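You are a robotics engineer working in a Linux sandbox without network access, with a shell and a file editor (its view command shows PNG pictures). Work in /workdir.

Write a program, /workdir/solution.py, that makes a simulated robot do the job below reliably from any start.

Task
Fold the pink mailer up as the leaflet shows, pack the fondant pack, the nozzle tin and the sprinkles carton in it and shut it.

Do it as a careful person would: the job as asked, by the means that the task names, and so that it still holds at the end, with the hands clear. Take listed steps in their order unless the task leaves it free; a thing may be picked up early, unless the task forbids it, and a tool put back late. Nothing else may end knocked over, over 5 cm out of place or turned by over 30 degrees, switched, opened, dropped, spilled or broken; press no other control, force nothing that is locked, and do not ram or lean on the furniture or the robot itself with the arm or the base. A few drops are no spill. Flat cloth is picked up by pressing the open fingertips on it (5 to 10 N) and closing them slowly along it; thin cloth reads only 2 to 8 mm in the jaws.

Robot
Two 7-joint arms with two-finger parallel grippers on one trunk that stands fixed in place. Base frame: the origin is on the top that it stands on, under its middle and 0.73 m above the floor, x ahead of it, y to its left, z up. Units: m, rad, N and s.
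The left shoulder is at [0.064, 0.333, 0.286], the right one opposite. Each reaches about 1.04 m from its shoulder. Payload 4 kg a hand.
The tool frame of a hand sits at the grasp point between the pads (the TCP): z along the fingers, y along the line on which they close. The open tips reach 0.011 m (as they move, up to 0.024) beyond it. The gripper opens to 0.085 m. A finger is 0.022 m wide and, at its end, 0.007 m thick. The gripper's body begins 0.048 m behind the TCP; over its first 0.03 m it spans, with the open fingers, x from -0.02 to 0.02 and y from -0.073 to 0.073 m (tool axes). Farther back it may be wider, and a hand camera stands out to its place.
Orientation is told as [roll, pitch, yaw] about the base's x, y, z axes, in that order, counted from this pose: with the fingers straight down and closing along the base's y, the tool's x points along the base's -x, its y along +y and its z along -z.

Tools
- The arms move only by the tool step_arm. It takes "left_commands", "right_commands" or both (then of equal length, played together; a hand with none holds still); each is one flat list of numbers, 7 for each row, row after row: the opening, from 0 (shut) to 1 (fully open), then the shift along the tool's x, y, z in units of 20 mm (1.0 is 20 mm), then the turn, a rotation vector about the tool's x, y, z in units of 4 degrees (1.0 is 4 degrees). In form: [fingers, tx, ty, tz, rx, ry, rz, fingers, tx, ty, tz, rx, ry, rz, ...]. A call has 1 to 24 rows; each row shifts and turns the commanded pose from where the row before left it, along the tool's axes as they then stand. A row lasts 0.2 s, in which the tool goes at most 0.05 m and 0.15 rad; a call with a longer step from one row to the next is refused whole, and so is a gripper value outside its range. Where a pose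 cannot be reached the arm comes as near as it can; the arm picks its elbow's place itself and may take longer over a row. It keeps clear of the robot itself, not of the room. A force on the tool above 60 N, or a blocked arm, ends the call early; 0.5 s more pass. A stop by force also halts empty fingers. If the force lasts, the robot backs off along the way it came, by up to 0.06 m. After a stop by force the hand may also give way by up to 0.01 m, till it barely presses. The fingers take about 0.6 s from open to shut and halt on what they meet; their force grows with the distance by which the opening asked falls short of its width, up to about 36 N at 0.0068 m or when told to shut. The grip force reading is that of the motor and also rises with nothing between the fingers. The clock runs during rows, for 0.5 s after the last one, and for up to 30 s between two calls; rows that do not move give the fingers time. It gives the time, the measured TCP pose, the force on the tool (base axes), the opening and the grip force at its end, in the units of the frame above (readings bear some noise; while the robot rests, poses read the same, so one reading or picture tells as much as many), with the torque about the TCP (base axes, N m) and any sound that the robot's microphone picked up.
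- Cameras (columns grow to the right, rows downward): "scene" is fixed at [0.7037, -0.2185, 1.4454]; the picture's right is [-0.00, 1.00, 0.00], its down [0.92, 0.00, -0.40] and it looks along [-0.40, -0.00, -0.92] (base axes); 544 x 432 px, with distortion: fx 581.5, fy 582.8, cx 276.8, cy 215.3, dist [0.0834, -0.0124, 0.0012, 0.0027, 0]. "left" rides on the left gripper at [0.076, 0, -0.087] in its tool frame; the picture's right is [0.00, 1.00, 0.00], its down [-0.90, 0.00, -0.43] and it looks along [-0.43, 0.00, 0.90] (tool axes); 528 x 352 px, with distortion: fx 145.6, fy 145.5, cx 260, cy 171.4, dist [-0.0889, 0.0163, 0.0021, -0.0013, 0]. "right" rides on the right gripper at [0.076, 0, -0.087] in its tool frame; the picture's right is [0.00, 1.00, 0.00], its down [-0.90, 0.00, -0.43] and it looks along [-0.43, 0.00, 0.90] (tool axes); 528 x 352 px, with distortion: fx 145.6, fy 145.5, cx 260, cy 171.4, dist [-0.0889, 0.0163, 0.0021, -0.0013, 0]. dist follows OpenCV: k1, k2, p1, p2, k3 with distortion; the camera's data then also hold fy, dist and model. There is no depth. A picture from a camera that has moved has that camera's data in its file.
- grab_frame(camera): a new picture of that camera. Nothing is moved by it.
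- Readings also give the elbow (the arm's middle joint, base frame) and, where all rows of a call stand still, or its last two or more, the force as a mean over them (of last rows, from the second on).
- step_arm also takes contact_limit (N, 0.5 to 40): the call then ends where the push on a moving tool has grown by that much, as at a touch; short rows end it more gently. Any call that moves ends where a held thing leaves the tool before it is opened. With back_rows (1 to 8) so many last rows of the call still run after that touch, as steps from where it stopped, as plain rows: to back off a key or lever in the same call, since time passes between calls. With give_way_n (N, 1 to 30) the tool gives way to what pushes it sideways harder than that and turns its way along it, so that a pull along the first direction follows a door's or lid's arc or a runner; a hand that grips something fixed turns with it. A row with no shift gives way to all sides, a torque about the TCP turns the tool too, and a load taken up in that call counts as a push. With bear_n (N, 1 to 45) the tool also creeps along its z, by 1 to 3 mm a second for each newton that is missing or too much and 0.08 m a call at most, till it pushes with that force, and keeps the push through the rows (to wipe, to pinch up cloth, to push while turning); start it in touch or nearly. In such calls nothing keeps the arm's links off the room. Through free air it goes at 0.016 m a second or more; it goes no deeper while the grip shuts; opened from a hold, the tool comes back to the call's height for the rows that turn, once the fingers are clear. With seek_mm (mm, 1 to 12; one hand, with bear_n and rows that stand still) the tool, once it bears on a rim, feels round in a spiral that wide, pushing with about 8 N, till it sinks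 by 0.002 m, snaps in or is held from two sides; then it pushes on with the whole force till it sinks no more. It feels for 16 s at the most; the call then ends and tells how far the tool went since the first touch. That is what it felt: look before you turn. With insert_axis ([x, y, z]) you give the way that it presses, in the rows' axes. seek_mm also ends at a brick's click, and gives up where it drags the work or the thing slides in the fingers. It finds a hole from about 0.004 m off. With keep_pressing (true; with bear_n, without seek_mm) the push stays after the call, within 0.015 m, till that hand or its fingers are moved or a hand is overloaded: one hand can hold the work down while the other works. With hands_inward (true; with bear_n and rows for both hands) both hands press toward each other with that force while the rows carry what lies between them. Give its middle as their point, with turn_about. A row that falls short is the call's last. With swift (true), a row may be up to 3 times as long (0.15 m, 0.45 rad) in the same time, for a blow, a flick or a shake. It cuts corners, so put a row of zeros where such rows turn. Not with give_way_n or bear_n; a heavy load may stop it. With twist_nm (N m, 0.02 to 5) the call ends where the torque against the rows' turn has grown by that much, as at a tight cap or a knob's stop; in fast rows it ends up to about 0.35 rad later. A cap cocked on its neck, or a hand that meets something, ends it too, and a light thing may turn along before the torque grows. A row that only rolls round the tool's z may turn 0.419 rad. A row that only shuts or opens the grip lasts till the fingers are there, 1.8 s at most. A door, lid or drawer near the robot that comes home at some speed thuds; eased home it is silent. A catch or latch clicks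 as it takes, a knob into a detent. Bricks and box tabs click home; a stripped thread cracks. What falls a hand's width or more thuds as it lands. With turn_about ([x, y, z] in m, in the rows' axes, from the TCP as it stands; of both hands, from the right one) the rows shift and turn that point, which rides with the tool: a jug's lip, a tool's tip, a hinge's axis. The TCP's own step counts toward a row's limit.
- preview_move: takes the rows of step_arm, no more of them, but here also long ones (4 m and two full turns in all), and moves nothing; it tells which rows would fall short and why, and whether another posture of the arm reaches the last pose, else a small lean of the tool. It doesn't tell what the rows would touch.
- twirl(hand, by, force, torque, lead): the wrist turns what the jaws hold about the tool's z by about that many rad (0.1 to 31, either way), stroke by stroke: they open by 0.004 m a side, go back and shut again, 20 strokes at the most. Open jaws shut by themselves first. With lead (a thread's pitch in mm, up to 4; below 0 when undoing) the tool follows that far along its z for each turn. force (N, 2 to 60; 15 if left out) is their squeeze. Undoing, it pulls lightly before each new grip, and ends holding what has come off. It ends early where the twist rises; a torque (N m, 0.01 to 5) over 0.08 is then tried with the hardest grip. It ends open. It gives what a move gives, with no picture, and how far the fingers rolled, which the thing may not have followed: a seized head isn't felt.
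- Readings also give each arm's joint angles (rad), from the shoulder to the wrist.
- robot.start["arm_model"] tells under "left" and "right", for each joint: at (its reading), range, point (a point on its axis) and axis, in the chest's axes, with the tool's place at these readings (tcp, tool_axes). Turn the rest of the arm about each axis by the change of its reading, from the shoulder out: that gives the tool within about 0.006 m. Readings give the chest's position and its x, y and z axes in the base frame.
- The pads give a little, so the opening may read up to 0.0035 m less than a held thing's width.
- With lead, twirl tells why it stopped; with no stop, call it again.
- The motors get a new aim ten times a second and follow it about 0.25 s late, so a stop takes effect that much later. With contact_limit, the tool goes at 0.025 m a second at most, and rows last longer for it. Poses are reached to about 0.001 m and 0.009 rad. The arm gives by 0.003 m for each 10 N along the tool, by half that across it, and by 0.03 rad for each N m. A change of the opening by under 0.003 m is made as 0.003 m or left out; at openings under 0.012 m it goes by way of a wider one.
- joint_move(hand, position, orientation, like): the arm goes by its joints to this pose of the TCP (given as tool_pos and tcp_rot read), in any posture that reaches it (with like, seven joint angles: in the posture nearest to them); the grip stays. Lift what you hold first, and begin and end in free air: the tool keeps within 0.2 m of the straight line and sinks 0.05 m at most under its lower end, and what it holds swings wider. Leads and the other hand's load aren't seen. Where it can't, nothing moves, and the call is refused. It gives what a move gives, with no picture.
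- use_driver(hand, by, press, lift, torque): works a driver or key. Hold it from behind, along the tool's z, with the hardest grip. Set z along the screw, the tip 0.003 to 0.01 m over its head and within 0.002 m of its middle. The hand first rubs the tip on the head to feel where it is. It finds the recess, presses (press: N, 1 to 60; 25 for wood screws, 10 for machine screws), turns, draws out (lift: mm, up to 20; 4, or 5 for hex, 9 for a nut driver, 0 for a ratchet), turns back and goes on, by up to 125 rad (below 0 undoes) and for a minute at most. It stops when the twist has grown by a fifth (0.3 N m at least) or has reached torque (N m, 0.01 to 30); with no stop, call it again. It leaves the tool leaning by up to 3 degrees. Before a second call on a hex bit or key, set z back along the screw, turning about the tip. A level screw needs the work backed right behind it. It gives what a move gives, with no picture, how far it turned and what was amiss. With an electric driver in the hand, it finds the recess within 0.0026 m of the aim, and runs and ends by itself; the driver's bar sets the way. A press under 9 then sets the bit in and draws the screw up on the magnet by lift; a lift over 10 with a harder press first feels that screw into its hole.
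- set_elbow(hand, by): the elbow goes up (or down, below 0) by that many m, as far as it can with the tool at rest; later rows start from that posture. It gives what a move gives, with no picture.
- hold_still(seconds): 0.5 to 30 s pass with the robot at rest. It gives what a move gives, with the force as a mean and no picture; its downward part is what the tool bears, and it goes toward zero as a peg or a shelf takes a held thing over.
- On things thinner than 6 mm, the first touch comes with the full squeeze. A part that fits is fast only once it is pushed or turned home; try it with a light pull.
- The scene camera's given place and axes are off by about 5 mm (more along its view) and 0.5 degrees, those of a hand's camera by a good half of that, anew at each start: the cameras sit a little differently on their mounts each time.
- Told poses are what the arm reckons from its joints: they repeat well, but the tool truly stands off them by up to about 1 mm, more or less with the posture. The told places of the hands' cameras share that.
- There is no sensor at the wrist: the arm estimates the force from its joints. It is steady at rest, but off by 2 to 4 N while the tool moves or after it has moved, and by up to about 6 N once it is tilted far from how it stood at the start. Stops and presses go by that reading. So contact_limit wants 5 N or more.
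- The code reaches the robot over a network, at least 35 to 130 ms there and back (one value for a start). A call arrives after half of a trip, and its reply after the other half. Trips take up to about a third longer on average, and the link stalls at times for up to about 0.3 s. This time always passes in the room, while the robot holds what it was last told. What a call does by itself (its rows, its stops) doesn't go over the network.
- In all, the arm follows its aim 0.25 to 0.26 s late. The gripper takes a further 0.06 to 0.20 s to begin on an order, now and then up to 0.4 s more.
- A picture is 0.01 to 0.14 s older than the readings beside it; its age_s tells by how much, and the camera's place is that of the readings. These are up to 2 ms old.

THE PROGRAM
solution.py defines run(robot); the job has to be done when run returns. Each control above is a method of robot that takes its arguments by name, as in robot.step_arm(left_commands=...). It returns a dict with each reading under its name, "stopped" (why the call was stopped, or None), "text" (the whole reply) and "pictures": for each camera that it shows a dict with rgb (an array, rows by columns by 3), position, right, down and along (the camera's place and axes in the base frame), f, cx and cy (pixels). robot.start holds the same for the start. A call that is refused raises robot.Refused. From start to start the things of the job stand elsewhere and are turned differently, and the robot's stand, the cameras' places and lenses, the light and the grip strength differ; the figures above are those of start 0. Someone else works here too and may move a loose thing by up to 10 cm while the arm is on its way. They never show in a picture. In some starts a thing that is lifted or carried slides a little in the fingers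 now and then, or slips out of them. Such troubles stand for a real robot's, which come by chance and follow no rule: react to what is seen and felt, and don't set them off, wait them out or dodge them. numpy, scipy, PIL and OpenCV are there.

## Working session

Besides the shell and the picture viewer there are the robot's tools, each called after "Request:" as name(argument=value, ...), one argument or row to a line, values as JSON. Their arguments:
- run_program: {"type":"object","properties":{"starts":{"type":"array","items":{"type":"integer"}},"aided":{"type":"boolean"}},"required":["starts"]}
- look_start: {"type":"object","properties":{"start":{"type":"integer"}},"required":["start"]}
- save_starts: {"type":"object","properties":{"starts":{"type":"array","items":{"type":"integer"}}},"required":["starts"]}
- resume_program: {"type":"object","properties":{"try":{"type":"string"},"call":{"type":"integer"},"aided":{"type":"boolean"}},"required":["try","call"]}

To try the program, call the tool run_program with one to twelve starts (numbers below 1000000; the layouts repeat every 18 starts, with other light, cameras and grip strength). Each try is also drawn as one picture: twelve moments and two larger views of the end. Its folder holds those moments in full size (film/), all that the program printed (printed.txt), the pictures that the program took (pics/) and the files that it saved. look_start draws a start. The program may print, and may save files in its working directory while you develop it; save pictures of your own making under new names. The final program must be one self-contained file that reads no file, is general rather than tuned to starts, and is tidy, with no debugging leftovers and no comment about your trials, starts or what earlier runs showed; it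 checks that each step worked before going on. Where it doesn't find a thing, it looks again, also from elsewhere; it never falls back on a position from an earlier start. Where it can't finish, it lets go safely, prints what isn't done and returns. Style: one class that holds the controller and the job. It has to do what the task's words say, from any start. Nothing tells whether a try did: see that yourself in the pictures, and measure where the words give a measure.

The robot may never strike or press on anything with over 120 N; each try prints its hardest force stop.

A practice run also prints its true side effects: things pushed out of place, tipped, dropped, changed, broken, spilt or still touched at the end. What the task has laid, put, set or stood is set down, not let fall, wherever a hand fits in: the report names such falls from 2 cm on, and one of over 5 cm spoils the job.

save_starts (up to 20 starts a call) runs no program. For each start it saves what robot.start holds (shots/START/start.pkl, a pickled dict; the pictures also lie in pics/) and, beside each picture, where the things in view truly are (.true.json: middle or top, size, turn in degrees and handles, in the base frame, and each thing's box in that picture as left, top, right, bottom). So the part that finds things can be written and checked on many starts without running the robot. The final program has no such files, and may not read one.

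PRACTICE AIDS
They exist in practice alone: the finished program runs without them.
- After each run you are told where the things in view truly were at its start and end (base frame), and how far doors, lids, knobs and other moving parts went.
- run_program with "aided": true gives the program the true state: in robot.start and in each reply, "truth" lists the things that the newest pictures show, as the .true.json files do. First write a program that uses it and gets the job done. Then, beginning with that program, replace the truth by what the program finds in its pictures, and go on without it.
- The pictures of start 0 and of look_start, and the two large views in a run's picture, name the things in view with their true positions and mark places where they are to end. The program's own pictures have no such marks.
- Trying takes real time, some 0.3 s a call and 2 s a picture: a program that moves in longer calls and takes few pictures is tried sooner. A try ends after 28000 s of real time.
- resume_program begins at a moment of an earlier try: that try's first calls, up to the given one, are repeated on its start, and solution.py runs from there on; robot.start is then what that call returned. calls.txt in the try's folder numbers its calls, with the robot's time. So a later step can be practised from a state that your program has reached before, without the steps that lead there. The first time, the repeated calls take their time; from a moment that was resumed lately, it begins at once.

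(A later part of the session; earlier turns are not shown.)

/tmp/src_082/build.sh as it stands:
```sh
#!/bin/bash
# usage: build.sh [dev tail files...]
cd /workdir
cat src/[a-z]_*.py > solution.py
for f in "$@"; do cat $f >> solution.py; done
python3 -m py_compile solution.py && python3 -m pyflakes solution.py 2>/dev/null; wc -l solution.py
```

View /workdir/v/end_all.png

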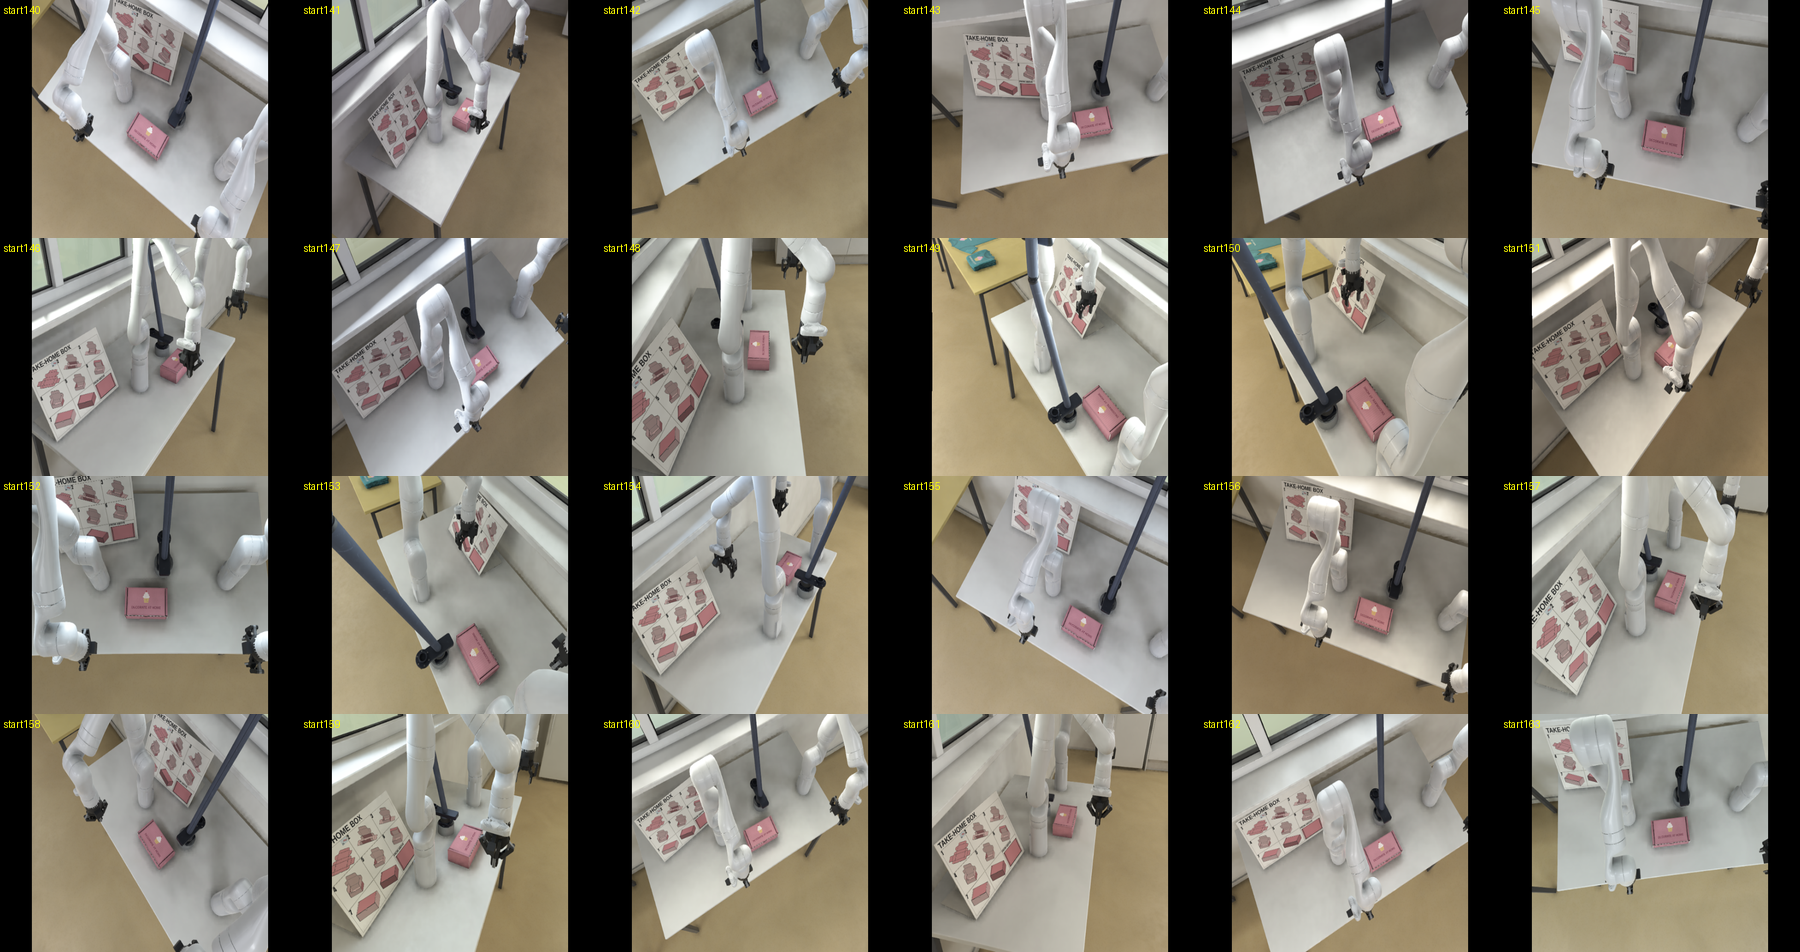

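```bash
cd /workdir; cat src/e_fold.py; ls -d runs/075* | tr '\n' ' '; ls -d runs/*_start6 | tr '\n' ' '
```

```text
    # ---- Folding ----

    @staticmethod
    def hand(side):
        """The hand that stands at an end of the mailer while its lid points toward the robot."""
        return HANDS[side < 0]

    def approach(self, goals):
        """Brings hands to poses over the mailer, and looks till it lies where they take it to be."""
        for _ in range(3):
            self.travel(goals)
            moved = self.look()[1]
            if moved < 6:
                return
            if moved > 30:
                break
        raise RuntimeError('the mailer has moved')

    def drag_track(self):
        """A blank that points away from the robot first slides sideways, so that its lid leads over free table."""
        (x, y, yaw), goal = self.site, PLACES['flat'][:2]
        return [(.75 * x + .25 * goal[0], goal[1]), goal] if sin(yaw) < 0 and abs(y - goal[1]) > 35 else [goal]

    def drag(self):
        """Slides the flat blank to its place under a fingertip, which slips on it by about half the way."""
        for _ in range(9):
            way = np.array([*self.drag_track()[0], 0]) - self.box[:3, 3]
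            if np.linalg.norm(way) < 18:
                return
            hand = 'left' if way[1] > 0 else 'right'
            start = carry(self.box, (0, 35, 3)) + 55 * unit(way)
            end = start + unit(way) * min(1.6 * np.linalg.norm(way), 160)
            lean = -np.degrees(np.arcsin(np.clip((end[0] - self.room + 70) / 333, 0, .5)))
            first, last = (aim(point, 0, (lean, 0)) for point in (start, end))
            self.rest(OTHER[hand])
            self.grip({hand: 0})
            self.travel({hand: up(first, 70)}, WORLD)
            if self.look()[1] > 15:
                continue
            self.move(hand, up(first, 5), base=WORLD)
            self.move(hand, up(first, -5), base=WORLD, speed=40)
            self.move(hand, up(last, -5), base=WORLD, speed=100)
            self.lift(hand, 110)
            self.belief.update(x=self.belief['x'] + (end - start)[0] / 2, y=self.belief['y'] + (end - start)[1] / 2)
            self.look()
        raise RuntimeError('the blank does not follow the finger')

    @staticmethod
    def holding_pose(side, u, lean):
        """Open fingertips on both sides of the back wall's hinge keep the blank from sliding and turning."""
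        return aim((side * u, 62, 3), 90 - 90 * side, (side * lean, 0), 68, x=11)

    def bear_down(self, hand, pose, force=23):
        self.move(hand, up(pose, 5))
        self.move(hand, up(pose, -8), speed=40)
        for _ in range(6):
            if self.push(hand) > force:
                return
            self.lift(hand, -min(3, (force + 5 - self.push(hand)) / 5))

    def fold_front(self):
        """Lifts the front wall by its edge, then folds it far over, so that it springs back to about upright.

        For the lift the other hand presses close to the hinge, or the floor would rise too, and pushes back.
        """
        def tip(out, z, lean=0):
            return aim((side * 25, -56.5 - out, z), 90 - 90 * side, (side * lean, 0), y=-7 * side)

        def begin(hold, gap, force):
            self.grip({holder: gap, pusher: 0})
            self.approach({holder: up(hold, 70), pusher: tip(65, 70)})
            self.bear_down(holder, hold, force)
            self.move(pusher, tip(65, 8))

        def finish(path, back, angle, least):
            self.move(pusher, *(tip(*point) for point in path))
            self.wait(3)
            self.move(pusher, *(tip(*point) for point in back), tip(50, 80))
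            self.lift(holder, 85)
            self.confirm('front', angle, least)

        if self.belief['front'] < 22:
            self.drag()
        facing = 1 if sin(self.belief['yaw']) > 0 else -1
        side = -facing if cos(self.belief['yaw']) > 0 else facing
        holder, pusher = self.hand(-side * facing), self.hand(side * facing)
        lift, over = flap_path(57.5, 45, 148, 12)
        over = [(*point, min(20, 7 * i)) for i, point in enumerate(over)]
        if self.belief['front'] < 22:
            begin(aim((side * 25, 22, 3), 90, (0, 12), 50, x=11), 50, 28)
            braced = frame((0, -5, 0)) @ np.linalg.inv(self.box) @ self.target[holder]
            self.play({pusher: [tip(65, -2), tip(56, -2), tip(45.5, -1)], holder: [None, None, braced]}, speed=40)
            finish(lift + [(26, 44), (17, 49)], [], 36, 22)
            self.rest()
        if self.belief['front'] < 62:
            begin(self.holding_pose(-side, 5, 20), 68, 23)
            finish(lift[3:] + over, over[-2:0:-2], 78, 62)

    def take_front(self, hand, pose):
        """Pinches the standing front wall, which may lean outward, from above."""
        ahead = frame((0, -9, 0)) @ pose
        self.grip({hand: 54})
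        self.approach({hand: up(ahead, 50)})
        self.move(hand, ahead, pose)
        self.pinch(hand)

    def slide(self, stage, *hands):
        """Slides the mailer, which these hands hold, to the place for a stage."""
        moves = [on_table(*site) @ np.linalg.inv(self.box) for site in glide(self.site, PLACES[stage], 6)]
        self.play({hand: [move @ self.target[hand] for move in moves] for hand in hands}, 90, 25, WORLD)
        self.belief.update(zip(SITE, PLACES[stage]))

    def let_go(self, hand):
        self.grip({hand: 36})
        self.move(hand, drawn_back(self.target[hand], 60), base=WORLD)
        self.rest()

    def astray(self, stage):
        x, y, yaw = self.site - PLACES[stage]
        return np.hypot(x, y) > 14 or abs(wrap(yaw)) > 5

    def place(self, stage):
        """Brings the mailer to the place for a stage, with the hand whose wrist has to roll least for it."""
        def twist(hand, pose):
            postures = [self.posture(hand, on_table(*site) @ pose) for site in glide(self.site, PLACES[stage], 6)]
            postures.append(self.posture(hand, self.box @ pose))
            return max(abs(wrap(roll - bearing)) for roll, _, bearing in postures)

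        if self.astray(stage):
            poses = [aim((0, -56.5, 31), camera) for camera in (0, 180)]
            hand, pose = min(itertools.product(HANDS, poses), key=lambda option: twist(*option))
            self.rest(OTHER[hand])
            self.take_front(hand, pose)
            self.slide(stage, hand)
            self.let_go(hand)

    def crease_side(self, side):
        """Folds in both ears at one end, and rolls the inner wall over onto the outer one."""
        self.place('flat')
        holder, pusher = self.hand(-side), self.hand(side)
        hold = self.holding_pose(-side, 45, 8)
        self.grip({holder: 68, pusher: 0})
        self.approach({holder: up(hold, 70), pusher: aim((side * 132, -90, 80), -90)})
        self.bear_down(holder, hold)
        for name, fold, angle, least in (('front ear', self.fold_front_ear, 85, 60),
                                         ('back ear', self.fold_back_ear, 86, 68), ('inner', self.fold_inner, 89, 68)):
            if (name, side) not in self.done:
                fold(pusher, side)
                self.confirm((name, side), angle, least)
                self.done.add((name, side))
        self.lift(holder, 85)

    def fold_front_ear(self, hand, side):
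        """Pushes low on the ear, fingertip first. A push higher up would tip the wall over and dig the ear in."""
        def tip(angle, z=17):
            u, v, _ = carry(turn(Z, angle), (38, -7 * abs(sin(angle)) - 11 * abs(cos(angle)) - 1.5, 0))
            lean = side * np.interp(angle, (0, 45, 114, 152), (0, 20, 20, 8)), -np.interp(angle, (-25, 19), (0, 5))
            return aim((side * (100 + u), v - 61, z), -90, lean)

        self.travel({hand: tip(-25, 80)})
        self.move(hand, tip(-25))
        if not self.move(hand, *map(tip, np.linspace(0, 152, 9)), contact_limit=20):
            raise RuntimeError('the front ear is stuck')
        self.wait(3)
        self.move(hand, tip(120), tip(80), tip(80, 80), aim((side * 130, 78, 80), -90, (0, -8)))
        self.expect({'front': 76}, 6)

    def fold_back_ear(self, hand, side):
        def tip(out, z):
            return aim((side * (100 + out), 78, z), -90, (0, -8), y=7 * side)

        lift, over = flap_path(50, 38, 152)
        self.travel({hand: tip(58, 80)})
        self.move(hand, tip(58, 8))
        self.move(hand, tip(58, -1), tip(41, -1), speed=40)
        self.move(hand, *(tip(*point) for point in lift + over))
        self.wait(3)
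        self.move(hand, *(tip(*point) for point in over[:0:-2]), tip(20, 80))

    def fold_inner(self, hand, side):
        def tip(u, z):
            return aim((side * u, 5, z), -90, (-side * np.interp(u, (165, 200), (0, 6)), 0), y=7 * side)

        self.travel({hand: tip(232, 80)})
        self.move(hand, tip(232, 8))
        self.move(hand, tip(232, -1), tip(213, -1), speed=40)
        self.move(hand, *(tip(165 + out, z) for out, z in flap_path(57, 45, 90)[0]))
        self.move(hand, *(tip(*point) for point in ((189, 46), (170, 46), (150, 40), (134, 28), (128, 14), (128, 6))),
                  speed=120)
        self.wait(3)
        self.move(hand, tip(134, 30), tip(165, 80))
        self.expect({('rim', side): 10}, 3)

    def raise_back(self):
        """Raises the back wall by its ears, hand over hand. The right hand keeps holding it.

        The fingertips take an ear at its upper front corner and press, so that it follows even if it pivots in them.
        The last pinch is nearer to the wall, or the fingers would come down on the front ear.
        """
        def grasp(side, angle, lean, spot=EAR_CORNER):
            return aim(carry(turn(X, angle, np.array([0, 56.5, 1.5])), (side * 100, *spot)), -90, (0, -lean))

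        def take(side, pose):
            self.move(self.hand(side), up(pose, 50), pose)
            self.pinch(self.hand(side))

        def stroke(side, start, lean, end, *spot):
            other = self.hand(-side)
            if not self.gap[other]:
                self.grip({other: 34})
                self.move(other, drawn_back(self.target[other], 60), base=WORLD)
            path = np.linspace((start, lean), (end, lean + min(end - start, 24)), 5)[1:]
            self.move(self.hand(side), *(up(grasp(side, *angles, *spot), -2) for angles in path), spin=25)

        angles = np.maximum((0, 24, 40, 66), min(self.belief['back'] - self.belief['floor'], 66))
        self.grip(dict.fromkeys(HANDS, 34))
        self.approach({'left': up(grasp(1, angles[0], 3), 60), 'right': up(grasp(-1, angles[1], -3), 60)})
        for side, start, lean, end in zip((1, -1, 1), angles, (3, -3, 0), angles[1:]):
            take(side, grasp(side, start, lean))
            stroke(side, start, lean, end)
        self.expect({'floor': 0}, .1)
        self.confirm('back', 62, 46)
        take(-1, grasp(-1, self.belief['back'], 9, EAR_ROOT))
        self.slide('raised', *HANDS)
        stroke(-1, self.belief['back'], 9, 88, EAR_ROOT)
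        self.slide('first end', 'right')
        self.expect({'back': 85}, 3)
        self.expect({('back ear', side): 89 for side in SIDES}, 2)
        self.look()

    def raise_outer(self, side):
        """Lifts an outer wall off the table, then pushes it upright, so that it springs back to about half way.

        The finger comes down well beside the standing inner wall. It leans as far as the arm needs to unfold.
        """
        def tip(u, z, lean=6):
            return aim((side * u, 8, z), -90, (side * lean, -fore), y=7 * side)

        hand, fore = self.hand(side), 9
        self.grip({hand: 0})
        self.approach({hand: tip(182, 90)})
        while fore < 25 and np.linalg.norm(arm_span(hand, self.box @ tip(182, 0))) < NEAREST_WRIST + 6:
            fore += 1
        for squeeze in (14, 18, 22, None):
            if self.belief['outer', side] > 13:
                break
            if squeeze is None:
                raise RuntimeError('the outer wall does not rise with the finger')
            self.move(hand, tip(206, 75, 2), tip(206, 12, 2), tip(184, 8))
            self.move(hand, tip(178, 1), tip(169 - squeeze, 1), speed=50)
            arc = [(103 + (66 - squeeze) * cos(a), 2 + 62 * sin(a) - a / 10) for a in (5, 12, 20, 30, 40, 50)]
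            self.move(hand, *(tip(*point) for point in arc), speed=120)
            self.wait(2)
            self.move(hand, tip(175, 45), tip(182, 90))
            self.expect({('outer', side): 18}, 8)
            self.gauge(('outer', side), self.look(thorough=True)[0], (0, 6, 12))
        self.move(hand, tip(200, 75, 3), tip(200, 12, 3), tip(178, 6, 7))
        self.move(hand, *(tip(u, z, 8) for u, z in ((158, 8), (142, 20), (125, 32), (106, 38))), speed=120)
        self.wait(2.5)
        self.move(hand, tip(155, 36, 8), tip(160, 95, 8))
        self.expect({('rim', side): 10, ('inner', side): 89}, 5)
        self.confirm(('outer', side), 48, 32)

    def press_rim(self, hand, side, u):
        """Presses on the double wall's top with the palm, at u, while the hand rolls about that point.

        Once the tabs are home, a fresh press from straight above sets the top level.
        """
        def palm(z, roll):
            return turn(Y, -side * roll, np.array([side * u, 0, z + 42])) @ aim((side * u, 30, z), -90, (0, -51))

        def press(z, roll, force, till_click=True):
            self.move(hand, palm(z, roll), speed=30, spin=14)
            for _ in range(5):
                if self.push(hand) < force - 4 and not (till_click and self.clicks > 1):
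                    z -= min(7, (force - self.push(hand)) / 2.6)
                    self.move(hand, palm(z, roll), speed=30)
            if force > 40:
                self.wait(1)
            return z

        level = 24
        self.move(hand, palm(38, -17), palm(level, -17), speed=40)
        for stage in ((-17, 20), (6, 22), (14, 22), (22, 22), (22, 50), (24, 50), (26, 50), (28, 50)):
            if self.clicks < 2:
                level = press(level, *stage)
        self.move(hand, palm(level + 2, 8), speed=30, spin=14)
        if self.clicks > 1:
            self.move(hand, palm(30, 8), speed=40)
            press(17, 8, 42, till_click=False)
        self.move(hand, palm(20, 8), palm(24, -17), palm(38, -17), speed=60)

    def latch(self, side):
        """Takes the double wall between the open fingers, and presses on its top till its tabs click home.

        The inner finger pushes the inner wall upright over the slots. The outer finger stays clear, or its friction
        would take the push.
        """
        def pad(u, z, gap, lean, v=8, fore=-9):
            return aim((side * u, v, z), -90, (side * lean, fore), gap, y=-side * gap / 2), gap

        hand, self.clicks = self.hand(side), 0
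        self.grip({hand: 85})
        self.move(hand, pad(156, 90, 85, 15), pad(156, 34, 85, 15))
        self.raise_elbow(hand)
        self.move(hand, pad(130, 42, 85, 15), pad(104.5, 53, 85, 15), speed=100)
        self.move(hand, pad(104.5, 53, 65, 15), pad(104.5, 53, 45, 15), pad(104.5, 42, 40, 8), pad(104.5, 36, 32, 0),
                  speed=60)
        self.move(hand, pad(105, 38, 32, 0, 15, -25), pad(105, 40, 32, 0, 21, -36), speed=40)
        self.raise_elbow(hand)
        self.move(hand, pad(105, 42, 32, 0, 30, -51), speed=40)
        for u in (107, 110, 105):
            try:
                if self.clicks < 2:
                    self.press_rim(hand, side, u)
            except RuntimeError as trouble:
                print(f'Trouble while pressing the tabs home: {trouble}.')
        self.move(hand, pad(105, 50, 32, 0, 21, -38), pad(105, 75, 32, 0, 8, -20), speed=80)
        self.move(hand, aim((side * 120, -10, 125), -90, (0, -9)))
        if not self.clicks:
            self.expect({('outer', side): 55, ('rim', side): 25, ('inner', side): 90}, 15)
            raise RuntimeError('the tabs did not click home')
        self.expect({('outer', side): 89.6, ('rim', side): 85, ('inner', side): 95, ('front ear', side): 90,
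                     ('back ear', side): 90, 'front': 90}, .3)
        self.expect({'back': 88}, 1.5)
        self.done.add(('rim', side))

    def roll_in(self, side):
        """Rolls a side wall over the ears and locks it. The other hand keeps its hold, whatever happens."""
        def step(again):
            if again:
                self.review([('outer', side)])
            self.raise_outer(side)
            self.latch(side)

        self.attempt('rolling a side wall in', step, [self.hand(side)], 4)

    def first_end(self):
        if ('rim', 1) not in self.done:
            if self.belief['floor'] < 8:
                self.place('raising')
            self.raise_back()
            self.roll_in(1)
            self.let_go('right')

    def second_end(self):
        if ('rim', -1) not in self.done:
            self.place('second end')
            self.take_front('left', aim((55, -56.5, 26), 0, (12, 0)))
            self.roll_in(-1)
            self.rest('right')
            self.slide('packing', 'left')
            self.let_go('left')
runs/075_start100 runs/075_start101 runs/075_start102 runs/075_start103 runs/075_start104 runs/075_start105 runs/075_start106 runs/075_start107 runs/075_start108 runs/075_start109 runs/075_start110 runs/075_start113 runs/002_start6 runs/013_start6 runs/014_start6 runs/041_start6 runs/046_start6 runs/054_start6 runs/055_start6 runs/056_start6 runs/057_start6 runs/058_start6 runs/059_start6 runs/060_start6 runs/061_start6 
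```

```bash
cd /workdir; cat src/b_ctl.py; cat dev/mk.py
```

```text
class MailerJob:
    """Steers the two arms, finds the things in the pictures and does the job."""

    def __init__(self, robot):
        self.robot, self.last, self.clicks = robot, {}, 0
        self.mishaps = (RuntimeError, ValueError, robot.Refused)
        self.note(robot.start)
        self.target = {hand: self.measured(hand) for hand in HANDS}
        self.gap = {hand: min(85, self.opening(hand)) for hand in HANDS}
        self.edge_points, self.face_points = self.trace_blank()
        self.white = {camera: np.zeros(2) for camera in CAMERAS}
        self.belief = dict.fromkeys(['x', 'y', 'yaw', *PANELS, *itertools.product(CAMERAS, (*range(6), 'blur'))], 0.)
        self.expected, self.done = {}, set()
        self.things, self.touched, self.packed, self.held = {}, set(), [], None
        self.overview, self.tried, self.room = [], [], 450

    # ---- Readings ----

    def note(self, reply):
        self.last.update(reply)
        self.clicks += reply.get('text', '').count('click')
        return reply

    def measured(self, hand):
        axes = Rotation.from_euler('xyz', self.last[hand + '_tcp_rot']).as_matrix() @ FINGERS_DOWN
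        return frame(1000 * np.array(self.last[hand + '_tool_pos']), axes)

    def opening(self, hand):
        return 1000 * self.last[hand + '_opening']

    def push(self, hand):
        """The force with which a hand presses down."""
        return self.last[hand + '_ft_force'][2]

    def mend_targets(self):
        """The robot shifts the aim of a hand that lets go under load; this shows once the hand rests in free air."""
        for hand in HANDS:
            pose = self.measured(hand)
            if pose[2, 3] > 75 and mismatch(pose, self.target[hand]) > 2:
                self.target[hand] = pose

    # ---- Moves ----

    @staticmethod
    def rows(start, marks):
        numbers = []
        for pose, gap in marks:
            step, start = np.linalg.inv(start) @ pose, pose
            numbers += [gap / 85, *step[:3, 3] / 20, *Rotation.from_matrix(step[:3, :3]).as_rotvec(degrees=True) / 4]
        return [float(number) for number in numbers]

    def send(self, marks, **options):
        """Runs each hand's rows, given as (pose, gap). Returns whether they ran to the end without a touch."""
        while all(marks.values()):
            reply = self.note(self.robot.step_arm(**options, **{
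                hand + '_commands': self.rows(self.target[hand], rows[:24]) for hand, rows in marks.items()}))
            stop = reply['stopped'] or ''.join(re.findall(r'out of reach.*', reply['text']))
            row = re.search(r'row (\d+)', stop)
            done = int(row[1]) if row else 24
            for hand, rows in marks.items():
                self.target[hand], self.gap[hand] = rows[:done][-1]
            if stop:
                self.target.update({hand: self.measured(hand) for hand in (HANDS if reply['stopped'] else marks)})
            if 'held thing' in stop and not self.held:
                self.play({hand: [rows[:done][-1]] for hand, rows in marks.items()}, 40, base=WORLD)
            elif reply['stopped'] and 'contact_limit' in options and 'held thing' not in stop:
                return False
            elif stop and not re.search(r'short by 0\.00[0-7] m and 0\.0([01]\d?)? rad', stop):
                raise RuntimeError(stop)
            marks = {hand: rows[done:] for hand, rows in marks.items()}
        return True

    def play(self, ways, speed=200, spin=37, base=None, **options):
        """Moves hands in step through poses of the mailer's frame, each given alone or as (pose, gap)."""
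        base = self.box if base is None else base
        marks = {hand: [(self.target[hand], self.gap[hand])] for hand in ways}
        for steps in itertools.zip_longest(*ways.values()):
            legs = {}
            for hand, step in zip(ways, steps):
                start, gap = marks[hand][-1]
                pose, gap = step if isinstance(step, tuple) else (step, gap)
                end = start if pose is None else base @ pose
                rotation = Rotation.from_matrix(start[:3, :3].T @ end[:3, :3]).as_rotvec(degrees=True)
                legs[hand] = (start, end[:3, 3] - start[:3, 3], rotation, gap)
            seconds = max(max(np.linalg.norm(shift) / speed, np.linalg.norm(rotation) / spin,
                              -shift[2] / SINKING_SPEED * (start[2, 3] + shift[2] < 100))
                          for start, shift, rotation, _ in legs.values())
            count = int(seconds / .2 - 1e-6) + 1
            for hand, (start, shift, rotation, gap) in legs.items():
                marks[hand] += [(frame(shift * share) @ start @ turn(rotation, share), gap)
                                for share in np.arange(1, count + 1) / count]
        return self.send({hand: rows[1:] for hand, rows in marks.items()}, **options)

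    def move(self, hand, *steps, **options):
        return self.play({hand: steps}, **options)

    def grip(self, gaps):
        changes = {hand: [(self.target[hand], gap)] for hand, gap in gaps.items() if gap != self.gap[hand]}
        if changes:
            self.send(changes)

    def pinch(self, *hands):
        self.grip(dict.fromkeys(hands, 0))
        if not all(.7 < self.opening(hand) < 9 for hand in hands):
            raise RuntimeError('the fingers missed the card')

    def wait(self, seconds):
        self.note(self.robot.hold_still(seconds=seconds))

    def swing(self, hand, pose, joints):
        """Goes to a pose of the base frame in the posture nearest to these joint angles."""
        angles = Rotation.from_matrix(pose[:3, :3] @ FINGERS_DOWN).as_euler('xyz')
        position = pose[:3, 3] / 1000
        self.note(self.robot.joint_move(hand=hand, position=list(position), orientation=list(angles), like=joints))
        self.target[hand] = self.measured(hand)

    def raise_elbow(self, hand):
        """An elbow that has drifted sideways would swing far ahead when the hand leans."""
        if abs(self.last[hand + '_joint angles'][2]) > .2:
            self.note(self.robot.set_elbow(hand=hand, by=.15))

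    @staticmethod
    def posture(hand, pose):
        """A pose's roll about the vertical, its lean in the rolled axes and the bearing of its wrist."""
        axis = np.cross(-Z, pose[:3, 2])
        lean = unit(axis) * np.degrees(np.arctan2(np.linalg.norm(axis), -pose[2, 2]))
        roll = heading((turn(lean, -1) @ pose)[:, 0])
        return roll, carry(turn(Z, -roll), lean), heading(arm_span(hand, pose))

    def overhang(self, balls):
        """How far balls stand out beyond the free room ahead, which is deeper below the height of a window sill."""
        room = self.room + np.clip(350 - balls[:, 2] - balls[:, 3], 0, 60) * (balls[:, 1] < 150)
        return max(0, *balls[:, 0] + balls[:, 3] - room)

    def route(self, hand, goal, start=None, count=8):
        """Poses on to a goal that roll the way the last joint allows and keep the wrist off shoulder and room."""
        now = start is None
        start = self.target[hand] if now else start
        (roll, lean, bearing), (end_roll, end_lean, end_bearing) = self.posture(hand, start), self.posture(hand, goal)
        twist = wrap(roll - bearing)
        if now:
            joint = -FLANK[hand] * np.degrees(self.last[hand + '_joint angles'][6])
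            twist = joint + wrap(twist - joint)
        rolled = wrap(end_roll - end_bearing) - twist + wrap(end_bearing - bearing)
        poses = []
        for share in np.arange(1, count) / count:
            pose = (frame((1 - share) * start[:3, 3] + share * goal[:3, 3]) @ turn(Z, roll + share * rolled)
                    @ turn((1 - share) * lean + share * end_lean, 1) @ turn(X, 180))
            pose[0, 3] -= self.overhang(hand_balls(pose, 0))
            arm = arm_span(hand, pose)
            lack = np.sqrt(max(0, NEAREST_WRIST ** 2 - arm[2] ** 2)) - np.hypot(*arm[:2])
            poses.append(frame(max(0, lack) * unit(arm * (1, 1, 0))) @ pose)
        return poses + [goal]

    def travel(self, goals, base=None):
        base = self.box if base is None else base
        goals = {hand: base @ goal for hand, goal in goals.items()}
        far = {hand: goal for hand, goal in goals.items() if np.abs(goal - self.target[hand]).max() > 1e-3}
        if far:
            self.play({hand: self.route(hand, goal) for hand, goal in far.items()}, 240, 42, WORLD)

    def lift(self, hand, height):
        self.move(hand, up(self.target[hand], height), base=WORLD)

    @staticmethod
    def aside(hand):
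        return aim((365, 320 * FLANK[hand], 170), 90 * FLANK[hand])

    def rest(self, *hands):
        """Takes hands out of the way, and straightens an arm whose elbow has drifted to one side."""
        self.travel({hand: self.aside(hand) for hand in hands or HANDS}, WORLD)
        for hand in hands or HANDS:
            if np.abs(np.subtract(self.last[hand + '_joint angles'], RESTING_JOINTS)).max() > .3:
                self.swing(hand, self.aside(hand), RESTING_JOINTS)

    def withdraw(self, hands=HANDS):
        """Sets down what is held, lets go of the card and takes these hands out of the way."""
        if self.held:
            self.let_down()
        for hand in hands:
            self.target[hand] = self.measured(hand)
        self.grip({hand: max(self.gap[hand], 30) for hand in hands})
        for hand in hands:
            if self.target[hand][2, 3] < 190:
                try:
                    self.move(hand, drawn_back(self.target[hand], 45), base=WORLD, speed=80)
                except RuntimeError as trouble:
                    print(f'The {hand} hand cannot draw straight back: {trouble}.')
                self.travel({hand: up(self.target[hand], max(0, 150 - self.target[hand][2, 3]))}, WORLD)
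        self.rest(*hands)

#!/usr/bin/env python3
# usage: mk.py [run step] [until=N] [extra.py]  -> builds solution.py with the dev tail
import sys, zlib, base64, pickle, subprocess
a=sys.argv[1:]; extra=[x for x in a if x.endswith('.py')]; until=[x for x in a if '=' in x]; a=[x for x in a if x not in extra+until]
subprocess.run(['/workdir/src/build.sh','dev/tail.py',*extra])
with open('/workdir/solution.py','a') as f:
    for x in until:
        k,v=x.split('='); f.write(f'{k.upper()} = {v.split(",") if k=="watch" else v}\n')
    if a:
        class U(pickle.Unpickler):
            def find_class(s,m,n):
                return RuntimeError if 'Refused' in n else super().find_class(m,n)
        st=U(open(f'/workdir/runs/{a[0]}/state{int(a[1]):02d}.pkl','rb')).load(); st[2].pop('mishaps',0); raw=pickle.dumps(st); print('resume at call',st[1])
        f.write(f'STATE = {base64.b85encode(zlib.compress(raw,9))!r}\n')
```

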